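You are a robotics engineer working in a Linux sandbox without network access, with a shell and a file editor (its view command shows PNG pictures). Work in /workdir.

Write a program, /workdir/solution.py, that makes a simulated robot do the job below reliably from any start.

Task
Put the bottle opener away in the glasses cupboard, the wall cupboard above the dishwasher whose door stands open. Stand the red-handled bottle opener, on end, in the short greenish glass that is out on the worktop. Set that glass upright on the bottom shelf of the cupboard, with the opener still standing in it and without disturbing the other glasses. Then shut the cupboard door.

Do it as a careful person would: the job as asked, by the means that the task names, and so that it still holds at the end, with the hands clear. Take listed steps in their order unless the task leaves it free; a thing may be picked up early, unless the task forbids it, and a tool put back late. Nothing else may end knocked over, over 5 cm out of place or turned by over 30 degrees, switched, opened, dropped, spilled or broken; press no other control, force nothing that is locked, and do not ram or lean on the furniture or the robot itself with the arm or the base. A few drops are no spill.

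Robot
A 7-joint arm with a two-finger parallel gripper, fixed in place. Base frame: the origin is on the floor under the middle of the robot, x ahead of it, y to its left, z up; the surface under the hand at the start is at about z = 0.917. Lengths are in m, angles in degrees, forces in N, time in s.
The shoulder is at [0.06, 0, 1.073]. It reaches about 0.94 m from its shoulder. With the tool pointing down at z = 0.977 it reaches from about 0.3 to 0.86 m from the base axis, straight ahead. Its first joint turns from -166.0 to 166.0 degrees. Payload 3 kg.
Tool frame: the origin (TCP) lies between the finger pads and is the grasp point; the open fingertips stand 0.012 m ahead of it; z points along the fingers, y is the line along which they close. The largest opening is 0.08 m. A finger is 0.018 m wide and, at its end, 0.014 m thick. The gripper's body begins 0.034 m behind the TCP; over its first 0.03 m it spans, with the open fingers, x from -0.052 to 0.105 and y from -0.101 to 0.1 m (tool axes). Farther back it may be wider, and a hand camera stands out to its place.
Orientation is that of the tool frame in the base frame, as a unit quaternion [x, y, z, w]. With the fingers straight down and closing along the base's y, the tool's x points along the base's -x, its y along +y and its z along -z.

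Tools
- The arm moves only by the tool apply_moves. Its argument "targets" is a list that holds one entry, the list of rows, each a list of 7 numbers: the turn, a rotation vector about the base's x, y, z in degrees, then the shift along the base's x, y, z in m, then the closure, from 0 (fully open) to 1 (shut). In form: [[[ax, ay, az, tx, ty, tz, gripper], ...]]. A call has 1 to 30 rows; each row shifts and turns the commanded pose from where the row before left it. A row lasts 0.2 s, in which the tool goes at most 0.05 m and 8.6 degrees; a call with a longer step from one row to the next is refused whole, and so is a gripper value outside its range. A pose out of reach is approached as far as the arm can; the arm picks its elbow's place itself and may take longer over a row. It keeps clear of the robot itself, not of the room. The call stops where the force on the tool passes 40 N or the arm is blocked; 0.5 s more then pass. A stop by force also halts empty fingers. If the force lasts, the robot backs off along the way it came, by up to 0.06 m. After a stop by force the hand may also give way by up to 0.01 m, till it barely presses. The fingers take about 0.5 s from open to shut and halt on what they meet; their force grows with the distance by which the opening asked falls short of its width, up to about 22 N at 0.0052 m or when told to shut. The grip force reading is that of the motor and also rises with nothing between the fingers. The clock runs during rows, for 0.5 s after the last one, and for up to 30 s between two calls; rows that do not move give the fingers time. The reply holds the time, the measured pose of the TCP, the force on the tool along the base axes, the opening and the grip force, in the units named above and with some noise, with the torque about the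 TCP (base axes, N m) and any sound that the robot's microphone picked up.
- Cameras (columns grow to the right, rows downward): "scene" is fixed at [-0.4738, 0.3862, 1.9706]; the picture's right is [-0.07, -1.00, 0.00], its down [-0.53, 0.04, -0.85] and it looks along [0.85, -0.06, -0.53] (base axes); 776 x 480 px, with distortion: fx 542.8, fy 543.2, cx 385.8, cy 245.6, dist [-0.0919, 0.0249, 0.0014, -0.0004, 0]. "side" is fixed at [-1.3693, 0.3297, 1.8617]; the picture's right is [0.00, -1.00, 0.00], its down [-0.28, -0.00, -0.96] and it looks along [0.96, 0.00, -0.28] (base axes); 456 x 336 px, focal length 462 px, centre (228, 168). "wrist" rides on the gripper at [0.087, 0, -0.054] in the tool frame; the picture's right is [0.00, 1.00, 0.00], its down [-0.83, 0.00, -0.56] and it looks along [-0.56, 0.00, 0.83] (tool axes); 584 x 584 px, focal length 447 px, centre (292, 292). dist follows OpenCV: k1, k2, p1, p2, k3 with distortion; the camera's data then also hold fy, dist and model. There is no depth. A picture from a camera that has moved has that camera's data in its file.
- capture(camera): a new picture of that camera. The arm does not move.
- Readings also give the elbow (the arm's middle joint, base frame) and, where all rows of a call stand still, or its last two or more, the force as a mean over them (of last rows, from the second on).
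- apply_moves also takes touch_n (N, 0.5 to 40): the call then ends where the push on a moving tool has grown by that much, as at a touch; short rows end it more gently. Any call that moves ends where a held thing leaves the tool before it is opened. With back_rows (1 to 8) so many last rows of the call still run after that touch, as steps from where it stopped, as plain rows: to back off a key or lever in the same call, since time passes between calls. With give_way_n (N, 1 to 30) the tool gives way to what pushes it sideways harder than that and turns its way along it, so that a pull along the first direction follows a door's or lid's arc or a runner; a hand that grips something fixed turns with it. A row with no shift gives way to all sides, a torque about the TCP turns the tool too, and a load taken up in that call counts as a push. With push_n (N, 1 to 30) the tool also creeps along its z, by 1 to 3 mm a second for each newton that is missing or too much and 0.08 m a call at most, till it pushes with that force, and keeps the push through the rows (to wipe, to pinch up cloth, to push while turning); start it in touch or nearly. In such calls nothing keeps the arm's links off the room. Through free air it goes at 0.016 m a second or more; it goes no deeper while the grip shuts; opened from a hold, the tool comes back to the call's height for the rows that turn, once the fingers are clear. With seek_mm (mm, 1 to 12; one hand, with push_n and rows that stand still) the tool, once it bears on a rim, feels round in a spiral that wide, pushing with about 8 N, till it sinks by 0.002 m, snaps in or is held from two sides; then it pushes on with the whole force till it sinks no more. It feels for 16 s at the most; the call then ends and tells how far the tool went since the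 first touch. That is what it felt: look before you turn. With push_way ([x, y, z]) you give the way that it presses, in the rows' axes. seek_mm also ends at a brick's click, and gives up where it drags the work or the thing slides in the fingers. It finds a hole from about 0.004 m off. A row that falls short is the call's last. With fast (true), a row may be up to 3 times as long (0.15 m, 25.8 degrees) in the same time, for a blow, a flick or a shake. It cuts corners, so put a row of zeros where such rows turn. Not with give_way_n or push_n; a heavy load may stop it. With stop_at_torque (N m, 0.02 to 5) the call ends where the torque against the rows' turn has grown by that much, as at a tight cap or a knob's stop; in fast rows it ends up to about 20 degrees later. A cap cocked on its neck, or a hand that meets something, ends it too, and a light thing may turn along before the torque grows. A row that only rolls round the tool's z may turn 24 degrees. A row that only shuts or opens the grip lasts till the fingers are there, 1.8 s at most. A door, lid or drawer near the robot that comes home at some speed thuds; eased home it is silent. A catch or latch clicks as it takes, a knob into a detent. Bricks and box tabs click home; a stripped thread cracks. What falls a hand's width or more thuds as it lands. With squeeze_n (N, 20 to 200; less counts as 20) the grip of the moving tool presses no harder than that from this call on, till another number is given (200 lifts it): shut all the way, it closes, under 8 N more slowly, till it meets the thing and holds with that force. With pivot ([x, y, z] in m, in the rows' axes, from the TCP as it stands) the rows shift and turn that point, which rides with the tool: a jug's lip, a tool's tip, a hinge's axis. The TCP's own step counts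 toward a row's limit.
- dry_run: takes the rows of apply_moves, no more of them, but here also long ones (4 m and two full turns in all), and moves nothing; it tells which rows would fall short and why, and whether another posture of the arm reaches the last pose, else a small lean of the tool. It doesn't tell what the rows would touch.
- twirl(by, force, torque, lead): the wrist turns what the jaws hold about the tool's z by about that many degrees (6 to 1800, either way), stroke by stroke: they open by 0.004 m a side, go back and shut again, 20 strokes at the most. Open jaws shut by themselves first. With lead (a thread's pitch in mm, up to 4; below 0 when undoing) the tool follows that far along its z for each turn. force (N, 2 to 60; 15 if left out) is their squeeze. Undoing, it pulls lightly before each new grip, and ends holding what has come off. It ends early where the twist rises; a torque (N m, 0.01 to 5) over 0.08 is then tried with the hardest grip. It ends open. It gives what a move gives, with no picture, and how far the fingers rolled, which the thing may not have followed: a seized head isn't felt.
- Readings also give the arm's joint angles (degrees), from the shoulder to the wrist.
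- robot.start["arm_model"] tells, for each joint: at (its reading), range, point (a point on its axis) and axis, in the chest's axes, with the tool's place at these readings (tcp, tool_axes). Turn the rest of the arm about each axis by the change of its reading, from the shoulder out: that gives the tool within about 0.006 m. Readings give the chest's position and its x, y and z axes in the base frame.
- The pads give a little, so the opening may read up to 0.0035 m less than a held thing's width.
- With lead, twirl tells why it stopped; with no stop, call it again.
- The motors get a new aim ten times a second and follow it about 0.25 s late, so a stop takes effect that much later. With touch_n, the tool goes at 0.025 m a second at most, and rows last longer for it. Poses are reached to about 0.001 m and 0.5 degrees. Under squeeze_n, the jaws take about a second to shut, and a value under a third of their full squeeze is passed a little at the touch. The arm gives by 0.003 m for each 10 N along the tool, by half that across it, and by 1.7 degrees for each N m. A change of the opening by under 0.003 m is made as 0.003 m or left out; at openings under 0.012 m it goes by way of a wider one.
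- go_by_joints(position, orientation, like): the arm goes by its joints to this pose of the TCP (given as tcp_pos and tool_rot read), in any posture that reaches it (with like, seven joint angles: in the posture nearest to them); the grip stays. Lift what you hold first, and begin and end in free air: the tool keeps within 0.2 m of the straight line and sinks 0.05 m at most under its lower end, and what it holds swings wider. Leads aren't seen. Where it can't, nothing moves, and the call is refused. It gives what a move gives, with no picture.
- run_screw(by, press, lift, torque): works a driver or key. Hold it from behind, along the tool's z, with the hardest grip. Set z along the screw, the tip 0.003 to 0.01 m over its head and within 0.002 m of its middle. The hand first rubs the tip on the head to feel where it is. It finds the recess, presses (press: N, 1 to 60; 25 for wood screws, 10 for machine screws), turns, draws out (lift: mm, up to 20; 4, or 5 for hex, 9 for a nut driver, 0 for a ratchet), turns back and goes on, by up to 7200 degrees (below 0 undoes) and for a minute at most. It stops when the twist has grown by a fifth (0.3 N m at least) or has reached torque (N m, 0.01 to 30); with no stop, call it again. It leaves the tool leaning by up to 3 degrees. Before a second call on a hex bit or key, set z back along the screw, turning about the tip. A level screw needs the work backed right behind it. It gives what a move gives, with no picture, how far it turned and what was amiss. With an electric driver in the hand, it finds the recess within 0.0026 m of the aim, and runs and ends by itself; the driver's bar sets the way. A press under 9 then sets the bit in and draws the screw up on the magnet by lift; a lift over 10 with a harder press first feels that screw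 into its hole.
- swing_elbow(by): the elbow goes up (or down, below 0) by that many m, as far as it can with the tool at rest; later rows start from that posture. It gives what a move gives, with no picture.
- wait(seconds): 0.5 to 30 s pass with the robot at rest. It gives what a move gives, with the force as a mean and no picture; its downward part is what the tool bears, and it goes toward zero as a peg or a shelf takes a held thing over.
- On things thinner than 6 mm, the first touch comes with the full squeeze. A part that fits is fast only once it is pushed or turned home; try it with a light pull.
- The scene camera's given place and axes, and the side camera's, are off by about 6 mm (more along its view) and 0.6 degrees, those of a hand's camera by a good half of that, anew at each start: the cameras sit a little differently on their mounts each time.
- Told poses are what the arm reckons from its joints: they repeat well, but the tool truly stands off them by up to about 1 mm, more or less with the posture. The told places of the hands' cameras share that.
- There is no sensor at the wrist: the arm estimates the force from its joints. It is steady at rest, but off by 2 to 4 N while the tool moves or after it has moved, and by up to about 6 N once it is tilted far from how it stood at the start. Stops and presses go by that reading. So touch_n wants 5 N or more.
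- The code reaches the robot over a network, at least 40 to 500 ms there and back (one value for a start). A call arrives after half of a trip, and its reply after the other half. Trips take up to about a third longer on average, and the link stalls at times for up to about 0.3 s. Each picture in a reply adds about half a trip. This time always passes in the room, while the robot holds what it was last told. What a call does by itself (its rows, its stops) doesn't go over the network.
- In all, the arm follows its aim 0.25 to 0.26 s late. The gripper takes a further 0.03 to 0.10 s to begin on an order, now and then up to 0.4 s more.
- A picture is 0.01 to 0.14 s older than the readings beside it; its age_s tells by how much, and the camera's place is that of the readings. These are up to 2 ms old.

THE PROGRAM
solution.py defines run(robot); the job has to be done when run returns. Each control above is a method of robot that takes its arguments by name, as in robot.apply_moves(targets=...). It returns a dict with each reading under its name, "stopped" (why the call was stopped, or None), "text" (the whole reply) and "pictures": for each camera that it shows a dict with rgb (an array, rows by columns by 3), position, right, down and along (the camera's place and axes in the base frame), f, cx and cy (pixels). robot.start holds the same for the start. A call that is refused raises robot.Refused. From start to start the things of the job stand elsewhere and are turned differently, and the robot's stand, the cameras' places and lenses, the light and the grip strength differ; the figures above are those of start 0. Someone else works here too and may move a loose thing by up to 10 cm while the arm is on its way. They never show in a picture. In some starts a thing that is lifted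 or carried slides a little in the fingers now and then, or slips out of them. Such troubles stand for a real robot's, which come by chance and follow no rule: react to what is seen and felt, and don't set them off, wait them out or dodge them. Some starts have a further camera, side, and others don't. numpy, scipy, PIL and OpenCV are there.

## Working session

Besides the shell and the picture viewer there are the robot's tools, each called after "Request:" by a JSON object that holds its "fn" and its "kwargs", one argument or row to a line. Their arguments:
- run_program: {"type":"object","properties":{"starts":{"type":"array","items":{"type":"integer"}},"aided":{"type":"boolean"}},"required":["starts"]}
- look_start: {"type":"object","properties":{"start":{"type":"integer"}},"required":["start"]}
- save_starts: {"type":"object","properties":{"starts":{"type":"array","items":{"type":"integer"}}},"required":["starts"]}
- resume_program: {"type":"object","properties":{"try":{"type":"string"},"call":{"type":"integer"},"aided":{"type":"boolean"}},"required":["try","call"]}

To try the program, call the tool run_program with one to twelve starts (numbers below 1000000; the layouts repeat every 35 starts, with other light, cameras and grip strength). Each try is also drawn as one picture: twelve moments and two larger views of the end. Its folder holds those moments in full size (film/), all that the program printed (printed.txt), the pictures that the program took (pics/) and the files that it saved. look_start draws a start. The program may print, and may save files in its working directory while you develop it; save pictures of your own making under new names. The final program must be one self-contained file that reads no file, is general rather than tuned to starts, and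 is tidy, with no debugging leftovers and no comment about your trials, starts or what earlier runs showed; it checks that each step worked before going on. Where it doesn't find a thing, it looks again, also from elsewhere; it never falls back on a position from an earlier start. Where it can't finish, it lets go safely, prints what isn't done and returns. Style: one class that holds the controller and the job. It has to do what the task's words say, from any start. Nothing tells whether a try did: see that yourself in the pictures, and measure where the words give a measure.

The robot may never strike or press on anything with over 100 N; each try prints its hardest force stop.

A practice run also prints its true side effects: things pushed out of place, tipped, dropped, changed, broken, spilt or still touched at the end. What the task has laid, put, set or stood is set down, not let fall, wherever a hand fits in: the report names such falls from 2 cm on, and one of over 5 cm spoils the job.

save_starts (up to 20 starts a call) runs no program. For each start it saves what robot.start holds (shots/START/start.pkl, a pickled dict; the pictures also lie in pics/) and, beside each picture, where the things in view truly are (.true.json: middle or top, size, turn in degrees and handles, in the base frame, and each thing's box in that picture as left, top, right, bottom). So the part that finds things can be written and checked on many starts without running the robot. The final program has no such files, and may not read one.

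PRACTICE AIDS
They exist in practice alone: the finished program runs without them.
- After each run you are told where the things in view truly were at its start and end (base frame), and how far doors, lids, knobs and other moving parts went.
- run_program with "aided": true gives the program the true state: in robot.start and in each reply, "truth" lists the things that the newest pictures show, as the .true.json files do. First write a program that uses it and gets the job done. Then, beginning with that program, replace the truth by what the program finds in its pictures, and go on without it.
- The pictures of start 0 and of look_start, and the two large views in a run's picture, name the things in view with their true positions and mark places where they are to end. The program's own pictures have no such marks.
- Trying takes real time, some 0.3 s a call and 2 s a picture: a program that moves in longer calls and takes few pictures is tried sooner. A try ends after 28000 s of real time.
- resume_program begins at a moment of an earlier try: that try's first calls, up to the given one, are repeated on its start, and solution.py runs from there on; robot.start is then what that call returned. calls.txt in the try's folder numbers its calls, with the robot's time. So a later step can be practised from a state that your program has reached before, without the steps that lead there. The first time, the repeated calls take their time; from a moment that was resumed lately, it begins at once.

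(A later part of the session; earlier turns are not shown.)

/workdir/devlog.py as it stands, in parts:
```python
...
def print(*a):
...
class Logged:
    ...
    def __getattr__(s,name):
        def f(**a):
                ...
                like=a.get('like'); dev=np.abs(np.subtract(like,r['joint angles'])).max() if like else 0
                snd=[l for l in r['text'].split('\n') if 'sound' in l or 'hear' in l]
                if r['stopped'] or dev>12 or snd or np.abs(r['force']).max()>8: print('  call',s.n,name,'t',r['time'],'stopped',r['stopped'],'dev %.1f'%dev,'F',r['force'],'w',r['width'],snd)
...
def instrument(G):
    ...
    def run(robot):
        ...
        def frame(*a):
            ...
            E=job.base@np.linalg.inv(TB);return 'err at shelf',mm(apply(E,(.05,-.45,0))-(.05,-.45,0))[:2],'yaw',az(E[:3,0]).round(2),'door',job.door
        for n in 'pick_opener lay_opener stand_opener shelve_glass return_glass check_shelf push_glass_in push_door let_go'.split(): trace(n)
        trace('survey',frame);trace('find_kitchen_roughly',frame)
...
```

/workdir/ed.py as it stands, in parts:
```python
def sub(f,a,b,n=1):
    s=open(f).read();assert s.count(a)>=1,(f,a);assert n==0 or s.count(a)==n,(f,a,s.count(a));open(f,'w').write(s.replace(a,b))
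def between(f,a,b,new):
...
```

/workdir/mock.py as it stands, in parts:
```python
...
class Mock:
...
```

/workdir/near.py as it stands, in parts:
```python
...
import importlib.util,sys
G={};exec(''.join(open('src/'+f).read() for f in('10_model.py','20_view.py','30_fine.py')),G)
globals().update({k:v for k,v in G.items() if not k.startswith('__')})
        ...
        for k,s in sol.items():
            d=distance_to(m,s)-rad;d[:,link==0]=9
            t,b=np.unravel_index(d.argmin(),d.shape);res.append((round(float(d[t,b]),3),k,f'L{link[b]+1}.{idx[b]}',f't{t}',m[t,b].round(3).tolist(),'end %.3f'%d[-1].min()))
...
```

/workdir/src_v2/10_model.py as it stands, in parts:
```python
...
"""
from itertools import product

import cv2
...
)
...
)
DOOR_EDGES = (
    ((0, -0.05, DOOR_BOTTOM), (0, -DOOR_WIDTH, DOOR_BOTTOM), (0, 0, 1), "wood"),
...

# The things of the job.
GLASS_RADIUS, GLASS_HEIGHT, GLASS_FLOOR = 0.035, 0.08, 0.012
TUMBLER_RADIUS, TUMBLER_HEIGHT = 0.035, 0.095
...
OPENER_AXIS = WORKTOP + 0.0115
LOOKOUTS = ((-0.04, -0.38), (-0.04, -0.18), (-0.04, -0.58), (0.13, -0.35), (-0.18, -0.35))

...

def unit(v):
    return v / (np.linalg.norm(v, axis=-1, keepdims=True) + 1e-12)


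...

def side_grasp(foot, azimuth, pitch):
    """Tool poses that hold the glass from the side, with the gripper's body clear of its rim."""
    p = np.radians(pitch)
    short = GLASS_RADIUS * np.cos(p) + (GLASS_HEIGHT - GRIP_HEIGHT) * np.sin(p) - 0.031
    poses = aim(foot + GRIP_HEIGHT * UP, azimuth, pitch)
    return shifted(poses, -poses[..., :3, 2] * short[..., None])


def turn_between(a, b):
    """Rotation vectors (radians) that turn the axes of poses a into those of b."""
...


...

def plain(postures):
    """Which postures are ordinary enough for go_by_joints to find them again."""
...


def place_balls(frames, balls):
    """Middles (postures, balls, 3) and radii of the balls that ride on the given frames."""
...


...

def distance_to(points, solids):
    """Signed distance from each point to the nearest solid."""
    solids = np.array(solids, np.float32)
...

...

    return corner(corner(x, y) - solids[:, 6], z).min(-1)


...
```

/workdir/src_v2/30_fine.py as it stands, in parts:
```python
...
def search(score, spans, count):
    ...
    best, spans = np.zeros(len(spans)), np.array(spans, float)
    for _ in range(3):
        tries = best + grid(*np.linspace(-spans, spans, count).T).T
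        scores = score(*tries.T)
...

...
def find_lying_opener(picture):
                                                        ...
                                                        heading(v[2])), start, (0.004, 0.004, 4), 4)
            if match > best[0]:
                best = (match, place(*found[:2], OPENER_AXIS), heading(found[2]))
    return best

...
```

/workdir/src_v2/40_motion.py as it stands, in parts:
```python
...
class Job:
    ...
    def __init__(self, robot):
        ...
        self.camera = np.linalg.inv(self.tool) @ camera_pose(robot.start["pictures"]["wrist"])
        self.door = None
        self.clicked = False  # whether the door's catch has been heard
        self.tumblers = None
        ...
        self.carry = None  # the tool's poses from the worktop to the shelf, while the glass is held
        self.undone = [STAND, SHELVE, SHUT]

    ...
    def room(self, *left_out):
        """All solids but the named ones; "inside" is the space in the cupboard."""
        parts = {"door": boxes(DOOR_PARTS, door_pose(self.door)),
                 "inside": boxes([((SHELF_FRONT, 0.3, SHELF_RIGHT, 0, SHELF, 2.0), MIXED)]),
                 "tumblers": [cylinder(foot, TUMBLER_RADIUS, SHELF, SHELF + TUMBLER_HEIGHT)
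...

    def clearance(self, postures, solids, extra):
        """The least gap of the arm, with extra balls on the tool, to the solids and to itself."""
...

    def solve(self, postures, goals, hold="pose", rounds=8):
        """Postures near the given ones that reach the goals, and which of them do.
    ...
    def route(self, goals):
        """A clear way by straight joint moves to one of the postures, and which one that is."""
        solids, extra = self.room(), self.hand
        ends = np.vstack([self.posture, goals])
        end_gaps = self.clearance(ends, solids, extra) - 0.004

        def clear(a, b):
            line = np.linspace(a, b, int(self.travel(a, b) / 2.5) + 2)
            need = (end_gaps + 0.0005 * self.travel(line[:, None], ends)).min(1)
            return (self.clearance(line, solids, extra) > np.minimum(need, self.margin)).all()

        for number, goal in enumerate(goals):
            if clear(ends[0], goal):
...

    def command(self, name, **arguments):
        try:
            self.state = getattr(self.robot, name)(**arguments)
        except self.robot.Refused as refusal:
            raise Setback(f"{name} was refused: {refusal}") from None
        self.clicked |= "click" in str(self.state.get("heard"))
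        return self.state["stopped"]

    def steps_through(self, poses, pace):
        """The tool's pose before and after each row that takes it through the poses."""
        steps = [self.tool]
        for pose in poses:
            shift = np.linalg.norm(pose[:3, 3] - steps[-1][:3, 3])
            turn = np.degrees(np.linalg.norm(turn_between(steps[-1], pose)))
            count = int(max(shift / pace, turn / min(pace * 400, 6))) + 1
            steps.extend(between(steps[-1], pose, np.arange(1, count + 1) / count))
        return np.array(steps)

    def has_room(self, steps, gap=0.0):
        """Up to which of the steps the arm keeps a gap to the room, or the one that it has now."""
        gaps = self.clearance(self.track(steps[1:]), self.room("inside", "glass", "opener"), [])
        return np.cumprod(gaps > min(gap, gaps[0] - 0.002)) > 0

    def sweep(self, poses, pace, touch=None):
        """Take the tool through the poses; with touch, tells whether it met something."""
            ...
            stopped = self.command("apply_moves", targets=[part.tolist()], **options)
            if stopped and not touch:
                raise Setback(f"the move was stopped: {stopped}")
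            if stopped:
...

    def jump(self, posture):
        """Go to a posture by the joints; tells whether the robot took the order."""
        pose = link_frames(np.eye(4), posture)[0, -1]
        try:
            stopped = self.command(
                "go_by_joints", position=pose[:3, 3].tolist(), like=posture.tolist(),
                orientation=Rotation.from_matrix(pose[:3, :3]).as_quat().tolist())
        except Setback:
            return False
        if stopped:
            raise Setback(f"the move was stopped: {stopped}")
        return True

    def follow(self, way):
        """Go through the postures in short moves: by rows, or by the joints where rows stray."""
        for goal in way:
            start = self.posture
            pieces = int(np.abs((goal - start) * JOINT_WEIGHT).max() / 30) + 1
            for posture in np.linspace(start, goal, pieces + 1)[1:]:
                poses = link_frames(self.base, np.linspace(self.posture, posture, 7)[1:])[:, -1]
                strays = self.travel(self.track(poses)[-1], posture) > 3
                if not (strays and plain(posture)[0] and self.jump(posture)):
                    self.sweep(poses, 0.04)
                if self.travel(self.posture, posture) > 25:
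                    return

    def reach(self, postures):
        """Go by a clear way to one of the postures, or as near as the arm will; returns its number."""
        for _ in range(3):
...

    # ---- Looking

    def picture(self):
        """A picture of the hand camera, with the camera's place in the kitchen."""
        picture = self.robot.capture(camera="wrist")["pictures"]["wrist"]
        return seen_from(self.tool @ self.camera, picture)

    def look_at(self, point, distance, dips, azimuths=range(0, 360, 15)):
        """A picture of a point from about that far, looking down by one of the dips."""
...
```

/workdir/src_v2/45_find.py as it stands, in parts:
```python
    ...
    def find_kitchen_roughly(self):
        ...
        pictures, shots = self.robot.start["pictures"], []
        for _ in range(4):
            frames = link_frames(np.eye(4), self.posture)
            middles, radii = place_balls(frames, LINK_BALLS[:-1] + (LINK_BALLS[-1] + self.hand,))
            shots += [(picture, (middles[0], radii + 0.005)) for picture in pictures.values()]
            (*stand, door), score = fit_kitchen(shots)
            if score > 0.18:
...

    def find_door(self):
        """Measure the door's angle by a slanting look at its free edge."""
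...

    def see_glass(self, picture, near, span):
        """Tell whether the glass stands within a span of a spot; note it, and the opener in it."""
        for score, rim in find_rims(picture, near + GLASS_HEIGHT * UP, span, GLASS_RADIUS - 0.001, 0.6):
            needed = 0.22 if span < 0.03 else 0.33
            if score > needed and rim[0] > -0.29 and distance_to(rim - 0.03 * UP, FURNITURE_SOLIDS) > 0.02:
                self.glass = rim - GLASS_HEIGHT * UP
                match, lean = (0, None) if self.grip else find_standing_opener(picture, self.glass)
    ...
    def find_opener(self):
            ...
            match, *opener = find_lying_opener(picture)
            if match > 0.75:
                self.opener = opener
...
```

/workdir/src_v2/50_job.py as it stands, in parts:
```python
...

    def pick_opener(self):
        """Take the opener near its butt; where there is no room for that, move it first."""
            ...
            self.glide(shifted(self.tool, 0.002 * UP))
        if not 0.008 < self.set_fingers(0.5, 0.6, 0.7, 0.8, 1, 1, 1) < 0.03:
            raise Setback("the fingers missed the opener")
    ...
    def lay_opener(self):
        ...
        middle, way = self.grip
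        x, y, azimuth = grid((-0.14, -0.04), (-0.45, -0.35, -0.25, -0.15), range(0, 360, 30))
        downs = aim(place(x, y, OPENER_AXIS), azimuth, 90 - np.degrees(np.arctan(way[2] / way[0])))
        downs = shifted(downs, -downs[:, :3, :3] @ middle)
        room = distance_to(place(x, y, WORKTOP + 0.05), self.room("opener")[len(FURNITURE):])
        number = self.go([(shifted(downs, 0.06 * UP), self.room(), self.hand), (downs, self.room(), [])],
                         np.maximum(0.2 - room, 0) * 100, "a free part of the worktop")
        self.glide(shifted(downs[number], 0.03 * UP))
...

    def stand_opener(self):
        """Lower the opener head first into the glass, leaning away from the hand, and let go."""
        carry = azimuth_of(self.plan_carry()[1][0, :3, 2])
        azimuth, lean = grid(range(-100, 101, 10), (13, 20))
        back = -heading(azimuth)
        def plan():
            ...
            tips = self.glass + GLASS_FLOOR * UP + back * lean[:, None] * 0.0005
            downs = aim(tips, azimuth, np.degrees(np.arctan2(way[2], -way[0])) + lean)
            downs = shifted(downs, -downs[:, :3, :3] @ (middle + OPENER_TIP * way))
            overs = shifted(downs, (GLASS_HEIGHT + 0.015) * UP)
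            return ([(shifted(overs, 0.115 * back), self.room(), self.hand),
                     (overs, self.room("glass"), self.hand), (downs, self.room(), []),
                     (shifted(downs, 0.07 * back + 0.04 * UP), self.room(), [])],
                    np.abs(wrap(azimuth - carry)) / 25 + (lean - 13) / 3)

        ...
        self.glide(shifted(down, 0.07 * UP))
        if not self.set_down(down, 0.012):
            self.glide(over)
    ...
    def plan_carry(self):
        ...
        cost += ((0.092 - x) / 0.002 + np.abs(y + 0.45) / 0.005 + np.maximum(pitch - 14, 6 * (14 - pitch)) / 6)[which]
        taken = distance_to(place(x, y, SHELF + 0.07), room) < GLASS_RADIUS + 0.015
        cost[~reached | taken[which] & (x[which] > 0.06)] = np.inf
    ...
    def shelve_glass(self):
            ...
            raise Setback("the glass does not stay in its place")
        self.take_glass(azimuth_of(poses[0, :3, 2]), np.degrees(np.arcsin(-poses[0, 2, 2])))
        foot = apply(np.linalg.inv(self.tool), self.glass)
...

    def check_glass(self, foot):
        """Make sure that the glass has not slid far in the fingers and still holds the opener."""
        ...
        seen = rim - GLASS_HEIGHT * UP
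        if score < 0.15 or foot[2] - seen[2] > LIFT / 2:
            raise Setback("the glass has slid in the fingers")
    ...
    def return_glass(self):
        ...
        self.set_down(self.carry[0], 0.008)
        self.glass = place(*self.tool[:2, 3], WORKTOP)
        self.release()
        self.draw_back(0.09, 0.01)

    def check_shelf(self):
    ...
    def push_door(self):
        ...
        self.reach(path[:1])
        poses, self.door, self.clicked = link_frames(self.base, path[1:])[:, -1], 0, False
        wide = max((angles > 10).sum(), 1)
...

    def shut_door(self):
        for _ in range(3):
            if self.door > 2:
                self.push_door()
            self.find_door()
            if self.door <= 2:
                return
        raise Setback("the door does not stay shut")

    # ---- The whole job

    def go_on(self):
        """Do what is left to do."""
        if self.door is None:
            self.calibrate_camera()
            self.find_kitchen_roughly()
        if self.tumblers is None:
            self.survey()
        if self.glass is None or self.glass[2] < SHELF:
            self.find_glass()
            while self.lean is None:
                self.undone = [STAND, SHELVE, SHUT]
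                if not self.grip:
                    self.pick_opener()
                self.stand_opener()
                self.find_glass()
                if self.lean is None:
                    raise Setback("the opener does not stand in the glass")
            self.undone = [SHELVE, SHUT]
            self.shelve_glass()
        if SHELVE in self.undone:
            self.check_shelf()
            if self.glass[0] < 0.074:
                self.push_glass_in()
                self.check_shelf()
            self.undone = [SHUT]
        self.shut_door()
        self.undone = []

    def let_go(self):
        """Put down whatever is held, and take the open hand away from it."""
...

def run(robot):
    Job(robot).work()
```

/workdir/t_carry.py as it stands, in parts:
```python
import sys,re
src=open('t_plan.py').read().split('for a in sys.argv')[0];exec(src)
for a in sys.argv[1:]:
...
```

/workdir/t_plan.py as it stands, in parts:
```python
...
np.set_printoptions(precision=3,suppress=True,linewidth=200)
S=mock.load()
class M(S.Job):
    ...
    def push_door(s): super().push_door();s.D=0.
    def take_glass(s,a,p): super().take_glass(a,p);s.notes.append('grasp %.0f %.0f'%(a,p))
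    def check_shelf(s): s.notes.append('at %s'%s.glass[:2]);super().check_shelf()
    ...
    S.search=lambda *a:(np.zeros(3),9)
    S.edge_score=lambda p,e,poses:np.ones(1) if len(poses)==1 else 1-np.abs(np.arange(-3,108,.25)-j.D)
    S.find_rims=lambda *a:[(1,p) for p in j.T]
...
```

```bash
cd /workdir; python3 - <<'E'
from ed import *
M,V,F,O,N,J=('src/'+f for f in('10_model.py','20_view.py','30_fine.py','40_motion.py','45_find.py','50_job.py'))
sub(M,'from itertools import product\n','import re\nfrom contextlib import suppress\nfrom itertools import product\n')
between(M,'DOOR_EDGES = (','\n# The things of the job','''DOOR_EDGE = ((DOOR_FACE, -DOOR_WIDTH, DOOR_BOTTOM), (DOOR_FACE, -DOOR_WIDTH, 1.65), (0, 1, 0), "wood")
DOOR_FROM_INSIDE = (
    DOOR_EDGE, ((-DOOR_FACE, -0.05, DOOR_BOTTOM), (-DOOR_FACE, -DOOR_WIDTH, DOOR_BOTTOM), (0, 0, 1), "wood"))
DOOR_FROM_OUTSIDE = (
    DOOR_EDGE, ((-0.037, -0.524, 1.38), (-0.037, -0.524, 1.58), (0, 1, 0), "wood"),
    ((-0.037, -0.536, 1.38), (-0.037, -0.536, 1.58), (0, -1, 0), "wood"))
''')
between(M,'LOOKOUTS =','\n\ndef unit','''OPENER_RING, RING_RADIUS = 0.099, 0.018  # its steel head

# Places on the worktop to look at, and the x and y values of those where things may be put down.
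LOOKOUTS = ((-0.04, -0.38), (-0.04, -0.18), (-0.04, -0.58), (0.13, -0.35), (-0.18, -0.35))
SPARE_PLACES = (-0.14, -0.04), (-0.45, -0.35, -0.25, -0.15)

# How the glass is held: the grip's height over its foot, how far the grip stays short of its axis
# so that the gripper's body clears the rim, and the foot's height over the shelf.
GRIP_HEIGHT, GRIP_SHORT, LIFT = 0.064, 0.006, 0.016
''')
between(M,'def side_grasp','def turn_between','''def side_grasp(foot, azimuth, pitch):
    """Tool poses that hold the glass from the side."""
    return aim(foot + GRIP_HEIGHT * UP - GRIP_SHORT * heading(azimuth), azimuth, pitch)


''')
between(M,'def plain','def place_balls','''def agility(frames):
    """How far the arm is from a singularity: the least singular value of its Jacobian."""
    return np.linalg.svd(jacobian(frames), compute_uv=False)[:, -1]


def plain(postures):
    """Which postures are ordinary enough for go_by_joints to find them again."""
    frames, angles = link_frames(np.eye(4), postures), np.atleast_2d(postures).T
    elbow, tool = frames[:, 3], frames[:, -1]
    upright = (np.abs(elbow[:, 2, 2]) < 0.3) & (angles[1] > -50) & (angles[5] > 45)
    return upright | (elbow[:, 2, 3] > tool[:, 2, 3] + 0.1) & (tool[:, 2, 2] < 0)


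''')
sub(M,'''def distance_to(points, solids):
    """Signed distance from each point to the nearest solid."""''','''def distances(points, solids):
    """Signed distance from each point to each solid."""''')
sub(M,'solids[:, 6], z).min(-1)','solids[:, 6], z)')

sub(F,'''            if match > best[0]:
                best = (match, place(*found[:2], OPENER_AXIS), heading(found[2]))
    return best''','''            middle, way = place(*found[:2], OPENER_AXIS), heading(found[2])
            ring = middle + OPENER_RING * way - 0.007 * UP
            match += min(find_rims(picture, ring, 0.006, RING_RADIUS, 0.6)[0][0], 0.4) / 2
            if match > best[0]:
                best = (match, middle, way)
    return best''')

sub(O,'''        self.door = None
''','''        self.door = None  # its angle
        self.doubt = 8  # how far off that may be
''')
sub(O,'''        self.undone = [STAND''','''        self.retreat = None  # the posture to go back to, once the arm has met something
        self.undone = [STAND''')
sub(O,'''        parts = {"door": boxes(DOOR_PARTS, door_pose(self.door)),
''','''        angles = [] if self.door is None else self.door + np.array([-1, 0, 1]) * self.doubt
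        parts = {"door": [row for angle in angles for row in boxes(DOOR_PARTS, door_pose(angle))],
''')
between(O,'    def clearance(','    def solve(','''    def gaps(self, postures, solids, extra):
        """The gaps of the arm, with extra balls on the tool, to each of the solids and to itself."""
        balls = LINK_BALLS[:-1] + (LINK_BALLS[-1] + extra,)
        link = np.repeat(np.arange(len(balls)), [len(group) for group in balls])
        middles, radii = place_balls(link_frames(self.base, postures), balls)
        gaps = [(distances(middles[:, link > 0], solids) - radii[link > 0, None]).min(1)]
        for far, near in ((link == 6, link < 4), ((link == 4) | (link == 5), link == 0)):
            apart = np.linalg.norm(middles[:, far, None] - middles[:, None, near], axis=-1)
            gaps.append((apart - radii[far, None] - radii[near]).min((1, 2)) - 0.01)
        return np.column_stack(gaps)

    def clearance(self, postures, solids, extra):
        return self.gaps(postures, solids, extra).min(1)

    def guard(self, ends, solids, extra, margin, slope=0.0):
        """A test of which postures keep a margin to each solid and to singularities.

        Where one of the end postures has less, that will do too, plus a slope per degree from it.
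        """
        def spare(postures):
            return np.c_[self.gaps(postures, solids, extra),
                         2 * agility(link_frames(self.base, postures)) - 0.024]

        def safe(postures):
            need = at_ends + slope * self.travel(postures[:, None], ends)[..., None]
            return (spare(postures) > np.minimum(need.min(1), margin)).all(1)

        at_ends = spare(ends) - 0.004
        return safe

    def strain(self, postures, gap):
        """A cost for being near things, the joints' ends or a singularity, and for a low elbow."""
        frames = link_frames(self.base, postures)
        spare = np.minimum(postures - self.limits[:, 0], self.limits[:, 1] - postures)
        return (np.where(gap > 0.004, (0.025 / np.maximum(gap, 0.004)) ** 2, np.inf)
                + ((np.maximum(18 - spare, 0) / 10) ** 2).sum(1)
                + (0.025 / agility(frames)) ** 2 + 0.6 * frames[:, 3, 2, 2] ** 2)

    def crowding(self, x, y, *left_out):
        """A cost for putting something down at places near other things."""
        solids = self.room(*left_out)[len(FURNITURE):]
        return 100 * np.maximum(0.2 - distances(place(x, y, WORKTOP + 0.05), solids).min(1), 0)

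''')
between(O,'        solids, extra = self.room(), self.hand\n        ends','        for number, goal in enumerate(goals)','''        ends = np.vstack([self.posture, goals])
        safe = self.guard(ends, self.room(), self.hand, self.margin, 0.0005)

        def clear(a, b):
            return safe(np.linspace(a, b, int(self.travel(a, b) / 2.5) + 2)).all()

''')
between(O,'    def command(','    def steps_through','''    def command(self, name, **arguments):
        """Give an order; returns why it was stopped, or the robot's refusal."""
        before = self.posture
        try:
            self.state = getattr(self.robot, name)(**arguments)
        except self.robot.Refused as refusal:
            return refusal
        self.clicked |= "click" in str(self.state.get("heard"))
        if re.search("leant on|was blocked|passed its limit", self.state["text"]):
            self.retreat = before if self.retreat is None else self.retreat
            raise Setback("the arm has met something")
        if "left the tool" in self.state["text"]:
            raise Setback("what was held has slipped out")
        return self.state["stopped"]

''')
between(O,'    def has_room(','    def sweep(','''    def has_room(self, steps, gap=0.0):
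        """Up to which of the steps the arm keeps a gap to the room, or the one that it has now."""
        safe = self.guard(self.posture[None], self.room("inside", "glass", "opener"), [], gap)
        return np.cumprod(safe(self.track(steps[1:]))) > 0

''')
sub(O,'''            if stopped and not touch:
                raise Setback(f"the move was stopped: {stopped}")''','''            if stopped and (not touch or isinstance(stopped, self.robot.Refused)):
                raise Setback(f"the move was stopped: {stopped}")''')
between(O,'    def jump(','    def reach(','''    def jump(self, posture):
        """Go to a posture by the joints; tells whether the robot has done so."""
        pose = link_frames(np.eye(4), posture)[0, -1]
        return not self.command("go_by_joints", position=pose[:3, 3].tolist(), like=posture.tolist(),
                                orientation=Rotation.from_matrix(pose[:3, :3]).as_quat().tolist())

    def follow(self, way):
        """Go through the postures in short moves: by rows, or by the joints where rows stray.

        It ends early where neither is safe, or where the arm has come far off the way.
        """
        for goal in way:
            start = self.posture
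            pieces = int(np.abs((goal - start) * JOINT_WEIGHT).max() / 30) + 1
            for posture in np.linspace(start, goal, pieces + 1)[1:]:
                line = np.linspace(self.posture, posture, 9)
                poses = link_frames(self.base, line[1:])[:, -1]
                by_rows, safe = self.track(poses), self.guard(line[::8], self.room(), self.hand, 0.012)
                rows_do = safe(by_rows).all()
                by_joints = not rows_do or self.travel(by_rows[-1], posture) > 3
                if not (by_joints and plain(posture)[0] and safe(line).all() and self.jump(posture)):
                    if not rows_do:
                        return
                    self.sweep(poses, 0.04)
                if self.travel(self.posture, posture) > 25:
                    return

''')
sub(O,'''        for _ in range(3):
            way, number = self.route''','''        for _ in range(4):
            way, number = self.route''')
sub(O,'''            except Setback:
                continue
            yield picture, spot''','''            except Setback:
                if self.retreat is not None or self.state["stopped"]:
                    raise
            else:
                yield picture, spot''')
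sub(O,'''    # ---- Looking
''','''    # ---- Looking

    def shot(self, picture):
        """A picture with the balls of the arm as it stands, in the base frame."""
        frames = link_frames(np.eye(4), self.posture)
        middles, radii = place_balls(frames, LINK_BALLS[:-1] + (LINK_BALLS[-1] + self.hand,))
        return picture, (middles[0], radii + 0.005)
''')

between(N,'            frames = link_frames(np.eye(4), self.posture)','            (*stand, door)','''            shots += [self.shot(picture) for picture in pictures.values()]
''')
between(N,'    def find_door(','    def see_glass','''    def guess_door(self):
        """Find the door's angle to some degrees in the scene camera's picture."""
        picture = self.robot.capture(camera="scene")["pictures"]["scene"]
        evidence = [ray_evidence(*self.shot(picture), 10000)]
        stand = *self.base[:2, 3], azimuth_of(self.base[:3, 0])
        self.door = max(range(0, 106, 2), key=lambda door: agreement(evidence, *stand, door))
        self.doubt = 8

    def find_door(self):
        """Measure the door's angle by a slanting look at its free edge."""
        for distance in (0.33, 0.42, 0.26):
            if self.door > 40:
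                edges, dips, azimuths = DOOR_FROM_INSIDE, (20, 10, 30), np.arange(130, 185, 10)
            else:
                edges, dips, azimuths = DOOR_FROM_OUTSIDE, (0, 15, -15), np.arange(-40, -15, 10)
            corner = apply(door_pose(self.door), (0, -0.5, 1.41))
            picture = self.look_at(corner, distance, dips, azimuths - self.door)
            angles = np.arange(max(self.door - 15, -3), self.door + 15, 0.25)
            scores = edge_score(picture, edges, door_pose(angles))
            if scores.max() > 0.65:
                self.door, self.doubt = angles[cv2.GaussianBlur(scores, (0, 0), 2).argmax()], 1.5
                return
            self.guess_door()
        raise Setback("the cupboard door is not to be seen")

''')
between(N,'            needed = 0.22','                self.glass = rim','''            free = distances(rim - 0.03 * UP, FURNITURE_SOLIDS).min() > 0.02
            if score > (0.22 if span < 0.1 else 0.35) and free and rim[0] > -0.29 and rim[1] < 0.03:
''')
sub(N,'if match > 0.75:','if match > 0.87:')

between(J,'    def pick_opener(','        if not 0.008 < self.set_fingers','''    def plan_pick(self):
        """Legs and costs for taking the opener near its butt, or anyhow, so as to move it first."""
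        along, flip, slant, roll = grid((0, 0.025, 0.05), (0, 180), (20, 12, 4, -3, -18), (0, -7, 7))
        awkward = (along > 0) | (flip > 0) | (slant < -3)
        middle, way = self.opener
        grasps = aim(middle + along[:, None] * way, azimuth_of(-way) + flip, 90 + slant, roll)
        lowest = np.abs(grasps[:, 2, :3]) @ (0.009, 0.028, FINGERTIP)  # corner of the fingertips
        grasps[:, 2, 3] = WORKTOP + lowest + 0.0015
        return ([(shifted(grasps, 0.065 * UP), self.room(), finger_balls(0.08)),
                 (grasps, self.room("opener"), [])],
                (20 - slant) / 4 + np.abs(roll) / 2 + 30 * awkward)

    def pick_opener(self):
        _, grasp = self.home_in(self.plan_pick, self.find_opener, "the opener")
        self.set_fingers(0.5)
        self.glide(shifted(grasp, 0.05 * UP))
        self.creep(shifted(grasp, 0.009 * UP))
        for closure in (0.66, 0.68):
            if not self.glide(grasp, 0.002, touch=6):
                break
            self.glide(shifted(self.tool, 0.0015 * UP))
            self.set_fingers(closure)
''')
sub(J,'self.set_fingers(0.5, 0.6, 0.7, 0.8, 1, 1, 1)','self.set_fingers(0.68, 0.74, 0.8, 1, 1, 1)')
sub(J,'grid((-0.14, -0.04), (-0.45, -0.35, -0.25, -0.15), range(0, 360, 30))','grid(*SPARE_PLACES, range(0, 360, 30))')
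sub(J,'''        room = distance_to(place(x, y, WORKTOP + 0.05), self.room("opener")[len(FURNITURE):])
''','')
sub(J,'np.maximum(0.2 - room, 0) * 100,','self.crowding(x, y, "opener"),')
sub(J,'''    def stand_opener(self):
        """Lower the opener head first into the glass, leaning away from the hand, and let go."""
        carry = azimuth_of(self.plan_carry()[1][0, :3, 2])
''','''    def stand_opener(self, side):
        """Lower the opener head first into the glass, leaning away from the hand, and let go.

        The hand comes from about the side from which it will take the glass.
        """
''')
sub(J,'''            downs = aim(tips, azimuth, np.degrees(np.arctan2(way[2], -way[0])) + lean)
''','''            pitch = np.degrees(np.arctan2(way[2], -way[0])) + lean
            downs = aim(tips, azimuth, pitch)
''')
sub(J,'''            return ([(shifted(overs, 0.115 * back), self.room(), self.hand),
''','''            views = aim(overs[:, :3, 3] + 0.115 * back, azimuth, np.maximum(pitch, 33))
            return ([(views, self.room(), self.hand),
''')
sub(J,'wrap(azimuth - carry)','wrap(azimuth - side)')
sub(J,'self.set_down(down, 0.012)','self.set_down(down, 0.01)')
sub(J,'distance_to(place(x, y, SHELF + 0.07), room) <','distances(place(x, y, SHELF + 0.07), room).min(1) <')
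between(J,'        self.take_glass(azimuth_of(poses[0','    def check_glass(','''        self.take_glass(poses[0])
        foot = apply(np.linalg.inv(self.tool), self.glass)
        self.carry = np.array([self.tool, shifted(self.tool, 0.035 * UP), *poses[2:]])
        self.sweep(self.carry[1:2], 0.007)
        self.sweep(self.carry[2:-5], 0.025)
        self.check_glass(foot)
        self.sweep(self.carry[-5:-1], 0.015)
        if not self.set_down(self.carry[-1], 0.008):
            raise Setback("the glass did not come to rest on the shelf")
        self.leave_glass()

    def take_glass(self, like):
        """Shut the fingers round the glass, with the hand turned like a pose."""
        azimuth, pitch = azimuth_of(like[:3, 2]), np.degrees(np.arcsin(-like[2, 2]))
        for short in (0.06, 0, 0, 0):
            self.glide(shifted(side_grasp(self.glass, azimuth, pitch), -short * heading(azimuth)), 0.008)
            if not self.see_glass(self.picture(), self.glass, 0.02):
                raise Setback("the glass is not before the fingers")
            if alike(self.tool, side_grasp(self.glass, azimuth, pitch), 0.0035, 3):
                break
        if not 0.06 < self.set_fingers(0.08, 0.16, 0.24, 0.32, 0.5, 1, 1) < 0.075:
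            raise Setback("the fingers missed the glass")

    def leave_glass(self):
        """Let go of the glass where it stands, and take the hand away."""
        x, y, z = apply(self.tool, (0, 0, GRIP_SHORT))
        self.glass = place(x, y, SHELF if x > 0 and z > SHELF else WORKTOP)
        self.release()
        self.draw_back(0.06, 0.004)
        self.draw_back(0.08, 0.02)

''')
sub(J,'foot[2] - seen[2] > LIFT / 2','foot[2] - seen[2] > LIFT - 0.005')
sub(J,'''        self.glass = place(*self.tool[:2, 3], WORKTOP)
        self.release()
        self.draw_back(0.09, 0.01)
''','''        self.leave_glass()

    def move_glass(self):
        """Stand the empty glass on a free part of the worktop."""
        x, y, azimuth, pitch = grid(*SPARE_PLACES, range(-90, 91, 15), (20, 40))
        downs, fingers = side_grasp(place(x, y, WORKTOP), azimuth, pitch), finger_balls(0.08)

        def plan():
            grasps, room = side_grasp(self.glass, azimuth, pitch), self.room("glass")
            return ([(shifted(grasps, 0.03 * UP - 0.09 * heading(azimuth)), self.room(), fingers),
                     (grasps, room, fingers), (shifted(downs, 0.035 * UP), room, fingers),
                     (downs, room, fingers)], self.crowding(x, y, "glass"))

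        _, grasp, over, down = self.home_in(plan, self.find_glass, "the glass")
        self.take_glass(grasp)
        self.carry = np.array([down, over])
        self.glide(shifted(self.tool, 0.035 * UP), 0.007)
        self.return_glass()

    def make_room(self):
        """Move the glass if the job can't be done where it stands; returns the side to take it from."""
        try:
            self.choose(*self.plan_pick(), "the opener")
            poses = self.plan_carry()[1]
        except Setback:
            self.move_glass()
            poses = self.plan_carry()[1]
        return azimuth_of(poses[0, :3, 2])
''')
sub(J,'[:, -1], 0, False','[:, -1], None, False')
between(J,'    def shut_door(','\n\ndef run(','''    def shut_door(self):
        for _ in range(3):
            self.push_door()
            self.find_door()
            if self.door < (5 if self.clicked else 2):
                return
        raise Setback("the door does not stay shut")

    # ---- The whole job

    def go_on(self):
        """Do what is left to do."""
        if self.door is None:
            self.calibrate_camera()
            self.find_kitchen_roughly()
        if self.tumblers is None:
            self.survey()
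        if self.doubt > 2:
            self.find_door()
        if self.glass is None or self.glass[2] < SHELF:
            self.find_glass()
            if self.lean is None:
                self.undone = [STAND, SHELVE, SHUT]
                self.find_opener()
                side = self.make_room()
                self.pick_opener()
                self.stand_opener(side)
                self.find_glass()
            if self.lean is None:
                raise Setback("the opener does not stand in the glass")
            self.undone = [SHELVE, SHUT]
            self.shelve_glass()
        if SHELVE in self.undone:
            self.check_shelf()
            if self.glass[0] < 0.074:
                self.push_glass_in()
                self.check_shelf()
            self.undone = [SHUT]
        self.shut_door()
        self.undone = []

    def let_go(self):
        """Back away from what the arm has met, put down whatever is held and open the hand."""
        if self.retreat is not None:
            with suppress(Setback):
                self.follow([self.retreat])
            self.retreat = None
            if self.door is not None:
                self.guess_door()
        if self.grip and self.state["width"] > 0.008:
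            self.lay_opener()
        elif self.carry is not None and self.state["width"] > 0.05:
            self.return_glass()
        elif self.carry is not None:
            self.leave_glass()
        elif self.closure:
            self.release()

    def work(self):
        for _ in range(12):
            try:
                self.let_go()
                self.go_on()
                print("Done: the glass stands in the shut cupboard with the opener in it.")
                return
            except Setback as trouble:
                print(f"Setback: {trouble}.")
        with suppress(Setback):
            self.let_go()
        print("Not done:", "; ".join(self.undone) + ".")
''')
sub('t_plan.py',"def take_glass(s,a,p): super().take_glass(a,p);s.notes.append('grasp %.0f %.0f'%(a,p))","""def take_glass(s,l): super().take_glass(l);s.notes.append('grasp %.0f %.0f'%(S.azimuth_of(l[:3,2]),np.degrees(np.arcsin(-l[2,2]))))
    def move_glass(s): super().move_glass();s.G=s.glass;s.notes.append('MOVED %s'%s.G[:2])
    def find_door(s):
        S.edge_score=lambda p,e,poses:1-np.abs(-S.azimuth_of(poses[:,:3,0])-s.D)
        super().find_door()
    def follow(s,way):
        super().follow(way)
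        if s.travel(s.posture,way[-1])>25: s.notes.append('(cut in %s)'%'/'.join(f.function for f in inspect.stack()[2:5]))""")
sub('t_plan.py',"np.ones(1) if len(poses)==1 else 1-np.abs(np.arange(-3,108,.25)-j.D)","np.ones(1)")
sub('near.py','distance_to(m,s)','distances(m,s).min(-1)')
sub('devlog.py',"'pick_opener lay_opener","'move_glass guess_door pick_opener lay_opener")
sub('devlog.py',"if 'sound' in l or 'hear' in l]","if 'sound' in l or 'hear' in l or 'leant' in l]")
E
./build.sh; export OMP_NUM_THREADS=1 OPENBLAS_NUM_THREADS=1; (python3 t_plan.py $(seq 0 2 34) > m0.txt 2>&1 &  python3 t_plan.py $(seq 1 2 33) > m1.txt 2>&1; wait); sort -n m0.txt m1.txt | cut -c1-260
```

```text
0 calls 50 jumps 10 path 982 t 22 lean -10 pitch 33 | grasp -9 14 | at [ 0.092 -0.45 ] | ok
1 calls 53 jumps 19 path 1061 t 23 lean -20 pitch 25 | grasp -27 14 | at [ 0.092 -0.45 ] | ok
2 calls 72 jumps 27 path 1311 t 26 Setback: the arm cannot reach the glass. | LAID | lean -10 pitch 33 | grasp -2 14 | at [ 0.082 -0.44 ] | ok
3 calls 57 jumps 21 path 1277 t 21 lean 0 pitch 33 | grasp -8 14 | at [ 0.092 -0.45 ] | ok
4 calls 52 jumps 18 path 1092 t 22 lean -30 pitch 17 | grasp -15 14 | at [ 0.082 -0.45 ] | ok
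5 calls 67 jumps 22 path 1476 t 30 lean -60 pitch 17 | (cut in reach/shelve_glass/go_on) | (cut in reach/shelve_glass/go_on) | (cut in reach/shelve_glass/go_on) | (cut in reach/shelve_glass/go_on) | Setback: the arm does not get to where it should. | grasp -13
6 calls 56 jumps 20 path 1137 t 21 lean -10 pitch 33 | grasp -17 14 | at [ 0.092 -0.45 ] | ok
7 calls 61 jumps 19 path 1643 t 18 lean 80 pitch 33 | grasp -6 10 | at [ 0.037 -0.45 ] | off 18 in go/push_glass_in/push_glass_in | odd in go/push_glass_in/push_glass_in | PUSHED to 0.084 | at [ 0.084 -0.45 ] | ok
8 calls 51 jumps 15 path 984 t 26 lean -30 pitch 17 | grasp -33 14 | at [ 0.092 -0.45 ] | ok
9 calls 57 jumps 20 path 1207 t 23 lean -20 pitch 25 | grasp -10 10 | at [ 0.092 -0.46 ] | ok
10 calls 55 jumps 21 path 1159 t 23 lean -30 pitch 17 | grasp -15 14 | at [ 0.092 -0.44 ] | ok
11 calls 61 jumps 29 path 1374 t 23 lean -40 pitch 25 | grasp -46 14 | at [ 0.082 -0.45 ] | ok
12 calls 53 jumps 21 path 1201 t 25 lean -40 pitch 17 | grasp -26 14 | at [ 0.092 -0.44 ] | ok
13 calls 47 jumps 14 path 916 t 19 lean -20 pitch 33 | grasp -17 14 | at [ 0.092 -0.45 ] | ok
14 calls 60 jumps 25 path 1340 t 34 (cut in reach/go/home_in) | lean -20 pitch 25 | grasp -17 14 | at [ 0.092 -0.45 ] | ok
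15 calls 57 jumps 18 path 1124 t 24 lean -0 pitch 25 | grasp -10 14 | at [ 0.092 -0.45 ] | ok
16 calls 54 jumps 24 path 1143 t 22 lean 10 pitch 33 | grasp 3 14 | at [ 0.092 -0.45 ] | ok
17 calls 63 jumps 22 path 1252 t 98 Setback: the arm finds no clear way. | Setback: the arm finds no clear way. | Setback: the arm finds no clear way. | Setback: the arm finds no clear way. | Setback: the arm finds no clear way. | Setback: the arm finds no cle
18 calls 54 jumps 20 path 1143 t 20 lean -20 pitch 33 | grasp -29 14 | at [ 0.092 -0.45 ] | ok
19 calls 56 jumps 21 path 1053 t 22 lean -0 pitch 33 | grasp 2 14 | at [ 0.092 -0.45 ] | ok
20 calls 49 jumps 16 path 981 t 19 lean -30 pitch 17 | grasp -36 14 | at [ 0.092 -0.45 ] | ok
21 calls 52 jumps 16 path 1004 t 20 lean -10 pitch 17 | grasp -3 14 | at [ 0.092 -0.45 ] | ok
22 calls 57 jumps 21 path 1074 t 20 lean -0 pitch 25 | grasp -1 14 | at [ 0.092 -0.45 ] | ok
23 calls 51 jumps 18 path 1105 t 20 lean -0 pitch 33 | grasp -13 14 | at [ 0.092 -0.45 ] | ok
24 calls 51 jumps 21 path 1119 t 20 lean -10 pitch 25 | grasp -21 14 | at [ 0.092 -0.46 ] | ok
25 calls 54 jumps 17 path 1150 t 21 lean -0 pitch 17 | grasp -4 14 | at [ 0.092 -0.45 ] | ok
26 calls 77 jumps 28 path 1472 t 38 Setback: the arm cannot reach the glass. | LAID | lean -20 pitch 33 | (cut in reach/shelve_glass/go_on) | grasp -32 20 | at [ 0.092 -0.45 ] | ok
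27 calls 56 jumps 20 path 1338 t 19 lean 80 pitch 33 | grasp 5 14 | at [ 0.092 -0.44 ] | ok
28 calls 54 jumps 18 path 1123 t 21 lean -0 pitch 33 | grasp -7 14 | at [ 0.092 -0.45 ] | ok
29 calls 54 jumps 13 path 942 t 23 lean -20 pitch 33 | grasp -29 14 | at [ 0.092 -0.45 ] | ok
30 calls 55 jumps 22 path 1310 t 20 lean -20 pitch 33 | grasp -21 14 | at [ 0.092 -0.45 ] | ok
31 calls 56 jumps 20 path 1187 t 23 lean -30 pitch 17 | grasp -23 14 | at [ 0.092 -0.44 ] | ok
32 calls 52 jumps 14 path 980 t 20 lean -10 pitch 25 | grasp -14 14 | at [ 0.092 -0.45 ] | ok
33 calls 54 jumps 15 path 1127 t 20 lean -0 pitch 33 | grasp 9 14 | at [ 0.092 -0.45 ] | ok
34 calls 60 jumps 19 path 1318 t 20 lean -50 pitch 17 | grasp -53 14 | at [ 0.068 -0.45 ] | off 6 in go/push_glass_in/push_glass_in | odd in go/push_glass_in/push_glass_in | PUSHED to 0.092 | at [ 0.092 -0.45 ] | ok
```

```bash
cd /workdir; export OMP_NUM_THREADS=1 OPENBLAS_NUM_THREADS=1; grep "^17" m1.txt | cut -c200-600; python3 - <<'E'
from ed import *
sub('t_plan.py',"    def follow(s,way):","""    def route(s,goals):
        try: return super().route(goals)
        except RuntimeError:
            s.notes.append('NOWAY '+'/'.join(f.function for f in inspect.stack()[2:6]))
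            if V:
                E=np.vstack([s.posture,goals]);g=s.gaps(E,s.room(),s.hand)
                for q,r in zip(E[:4],g): print(q.round(),[(int(i),round(float(r[i]),3)) for i in np.argsort(r)[:5]],S.agility(S.link_frames(s.base,q)))
            raise
    def follow(s,way):
        if V: s.dbg=(s.posture,way)""")
sub('t_plan.py',"        if s.travel(s.posture,way[-1])>25: s.notes","        if V and s.travel(s.posture,way[-1])>25:\n            print('cut from',s.dbg[0].round(),'at',s.posture.round(),S.plain(s.posture),'way',np.round(way),S.plain(np.array(way)));l=np.linspace(s.posture,way[0],9);r=s.track(S.link_frames(s.base,l[1:])[:,-1]);print(S.plain(l),s.clearance(l,s.room(),s.hand),s.clearance(r,s.room(),s.hand),S.agility(S.link_frames(s.base,r)),s.gaps(r,s.room(),s.hand).argmin(1))\n        if s.travel(s.posture,way[-1])>25: s.notes")
sub('t_plan.py',"S=mock.load()","S=mock.load();import os;V=os.environ.get('V')")
E
(V=1 python3 t_plan.py 17 > m0.txt 2>&1 & V=1 python3 t_plan.py 5 14 26 > m1.txt 2>&1; wait); cut -c1-400 m0.txt | (head -8; tail -1); cut -c1-330 m1.txt
```

```text
: the arm finds no clear way. | Setback: the arm finds no clear way. | Setback: the arm finds no clear way. | Setback: the arm finds no clear way. | Setback: the arm finds no clear way. | Setback: the arm finds no clear way. | (cut in reach/go/look_at) | (cut in reach/go/look_at) | lean -30 pitch 17 | grasp -32 14 | at [ 0.092 -0.45 ] | ok
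[ 10. -45.  -1. 124.  -0. 102.  10.] [(26, -0.027), (27, -0.019), (28, 0.011), (29, 0.03), (23, 0.036)] [0.128]
[ 10. -40. -18.  89. -16.  93.  52.] [(23, 0.065), (24, 0.084), (26, 0.107), (12, 0.135), (27, 0.159)] [0.086]
[  6. -39. -17.  89. -14.  92.  50.] [(23, 0.056), (24, 0.076), (26, 0.103), (12, 0.135), (27, 0.157)] [0.086]
[ -2. -37. -21.  87.  -3.  94.  32.] [(23, 0.054), (24, 0.066), (12, 0.101), (26, 0.15), (32, 0.185)] [0.082]
[ 10. -45.  -1. 124.  -0. 102.  10.] [(26, -0.027), (27, -0.019), (28, 0.011), (29, 0.03), (23, 0.036)] [0.128]
[ 18. -43. -25.  86. -16.  96.  42.] [(23, 0.094), (12, 0.101), (24, 0.111), (26, 0.166), (32, 0.185)] [0.083]
[ -1. -37. -21.  87.  -3.  94.  32.] [(23, 0.054), (24, 0.067), (12, 0.101), (26, 0.151), (32, 0.185)] [0.082]
[ -2. -37. -21.  87.  -3.  94.  32.] [(23, 0.053), (24, 0.066), (12, 0.101), (26, 0.15), (32, 0.185)] [0.082]
cut from [105.  66. -90. 119.  -4.  90. -78.] at [106.  65. -67. 119. -29. 123. -91.] [False] way [[  99.   58.  -82.  114.  -11.  102.  -77.]
 [  95.   49.  -54.  117.  -34.  132.  -77.]
 [  87.   48.  -26.  128.  -45.  125.  -66.]
 [ -11.   53.   84.  145. -103.  126.  -38.]
 [ -42.   51.   97.  147.  -89.  133.  -25.]] [ True False False  True  True]
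[False False False False False False  True  True  True] [0.033 0.035 0.044 0.046 0.048 0.042 0.039 0.038 0.041] [0.033 0.035 0.044 0.046 0.048 0.042 0.039 0.038 0.041] [0.139 0.135 0.131 0.127 0.123 0.119 0.116 0.112 0.109] [ 5  5  5 39 40 40 40 40 40]
cut from [106.  65. -67. 119. -29. 123. -91.] at [ 46.  42.  15. 136. -60. 121. -65.] [ True] way [[102.  58. -54. 121. -28. 130. -88.]
 [ 76.  49. -16. 124. -44. 138. -83.]
 [ -4.  52.  61. 139. -77. 135. -45.]
 [-42.  51.  97. 147. -89. 133. -25.]] [False  True False  True]
[ True  True  True  True  True False False False False] [ 0.038  0.024  0.012  0.004 -0.004 -0.01   0.001  0.023  0.05 ] [ 0.038  0.024  0.012  0.004 -0.004 -0.01   0.001  0.023  0.027] [0.128 0.132 0.135 0.137 0.138 0.138 0.137 0.135 0.133] [ 1  1  1  1  1  1  1  1 26]
cut from [ 46.  42.  15. 136. -60. 121. -65.] at [ 44.  38.  18. 141. -62. 113. -61.] [ True] way [[ 24.  45.  36. 140. -67. 125. -55.]
 [-42.  51.  97. 147. -89. 133. -25.]] [False  True]
[ True  True  True  True False False False False False] [0.037 0.037 0.038 0.04  0.035 0.032 0.03  0.029 0.03 ] [0.037 0.037 0.037 0.038 0.038 0.038 0.037 0.037 0.037] [0.123 0.123 0.123 0.123 0.123 0.123 0.123 0.123 0.123] [26 26 26 26 26 26 26 26 26]
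cut from [ 44.  38.  18. 141. -62. 113. -61.] at [ 43.  31.  19. 143. -63. 110. -58.] [ True] way [[ 24.  37.  38. 142. -67. 120. -53.]
 [-42.  51.  97. 147. -89. 133. -25.]] [False  True]
[ True  True  True  True  True  True False False False] [0.028 0.03  0.033 0.036 0.037 0.038 0.034 0.032 0.031] [0.028 0.029 0.03  0.03  0.03  0.03  0.03  0.029 0.028] [0.119 0.119 0.119 0.119 0.119 0.119 0.119 0.119 0.119] [26 26 26 26 26 26 26 26 26]
5 calls 67 jumps 22 path 1476 t 28 lean -60 pitch 17 | (cut in reach/shelve_glass/go_on) | (cut in reach/shelve_glass/go_on) | (cut in reach/shelve_glass/go_on) | (cut in reach/shelve_glass/go_on) | Setback: the arm does not get to where it should. | grasp -13 14 | at [ 0.092 -0.45 ] | ok
cut from [ 19. -35. -42. 142.  18.  39.  95.] at [-13.  20. -83.  92.  42.  49. -66.] [False] way [[ -17.   47. -103.   89.   75.   69.  -77.]
 [ -16.   69.  -86.   71.   54.   92. -126.]
 [  -9.   70.  -85.   72.   39.   97. -132.]
 [   8.   70.  -74.   60.   -8.  123. -161.]
 [   7.   68.  -64.   50.   10.  117. -186.]
 [   4.   66.  -59.   48.   20.  111. -193.]
 [  -6.   58.  -48.   51.   37.   95. -190.]] [False  True  True False  True  True  True]
[False False False False False False False False False] [0.107 0.102 0.099 0.098 0.097 0.098 0.099 0.102 0.107] [0.107 0.102 0.099 0.098 0.097 0.098 0.099 0.102 0.107] [0.06  0.061 0.061 0.061 0.061 0.061 0.061 0.061 0.06 ] [13 13 13 13 13 13 13 13 13]
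14 calls 60 jumps 25 path 1340 t 32 (cut in reach/go/home_in) | lean -20 pitch 25 | grasp -17 14 | at [ 0.092 -0.45 ] | ok
cut from [ 17. -16.  12. 145. -81.  37. -67.] at [  77.  -36.  -34.  146. -106.   83.  -53.] [ True] way [[  78.  -35.  -31.  147. -106.   84.  -57.]
 [ 139.  -77.  -84.  147. -134.  131.  -60.]] [ True  True]
[ True  True  True  True  True  True  True  True  True] [0.044 0.044 0.042 0.04  0.038 0.036 0.034 0.033 0.031] [0.044 0.044 0.042 0.04  0.038 0.036 0.034 0.033 0.031] [0.118 0.118 0.118 0.118 0.118 0.118 0.118 0.118 0.118] [26 26 26 26 26 26 26 26 26]
26 calls 77 jumps 28 path 1472 t 37 Setback: the arm cannot reach the glass. | LAID | lean -20 pitch 33 | (cut in reach/shelve_glass/go_on) | grasp -32 20 | at [ 0.092 -0.45 ] | ok
```

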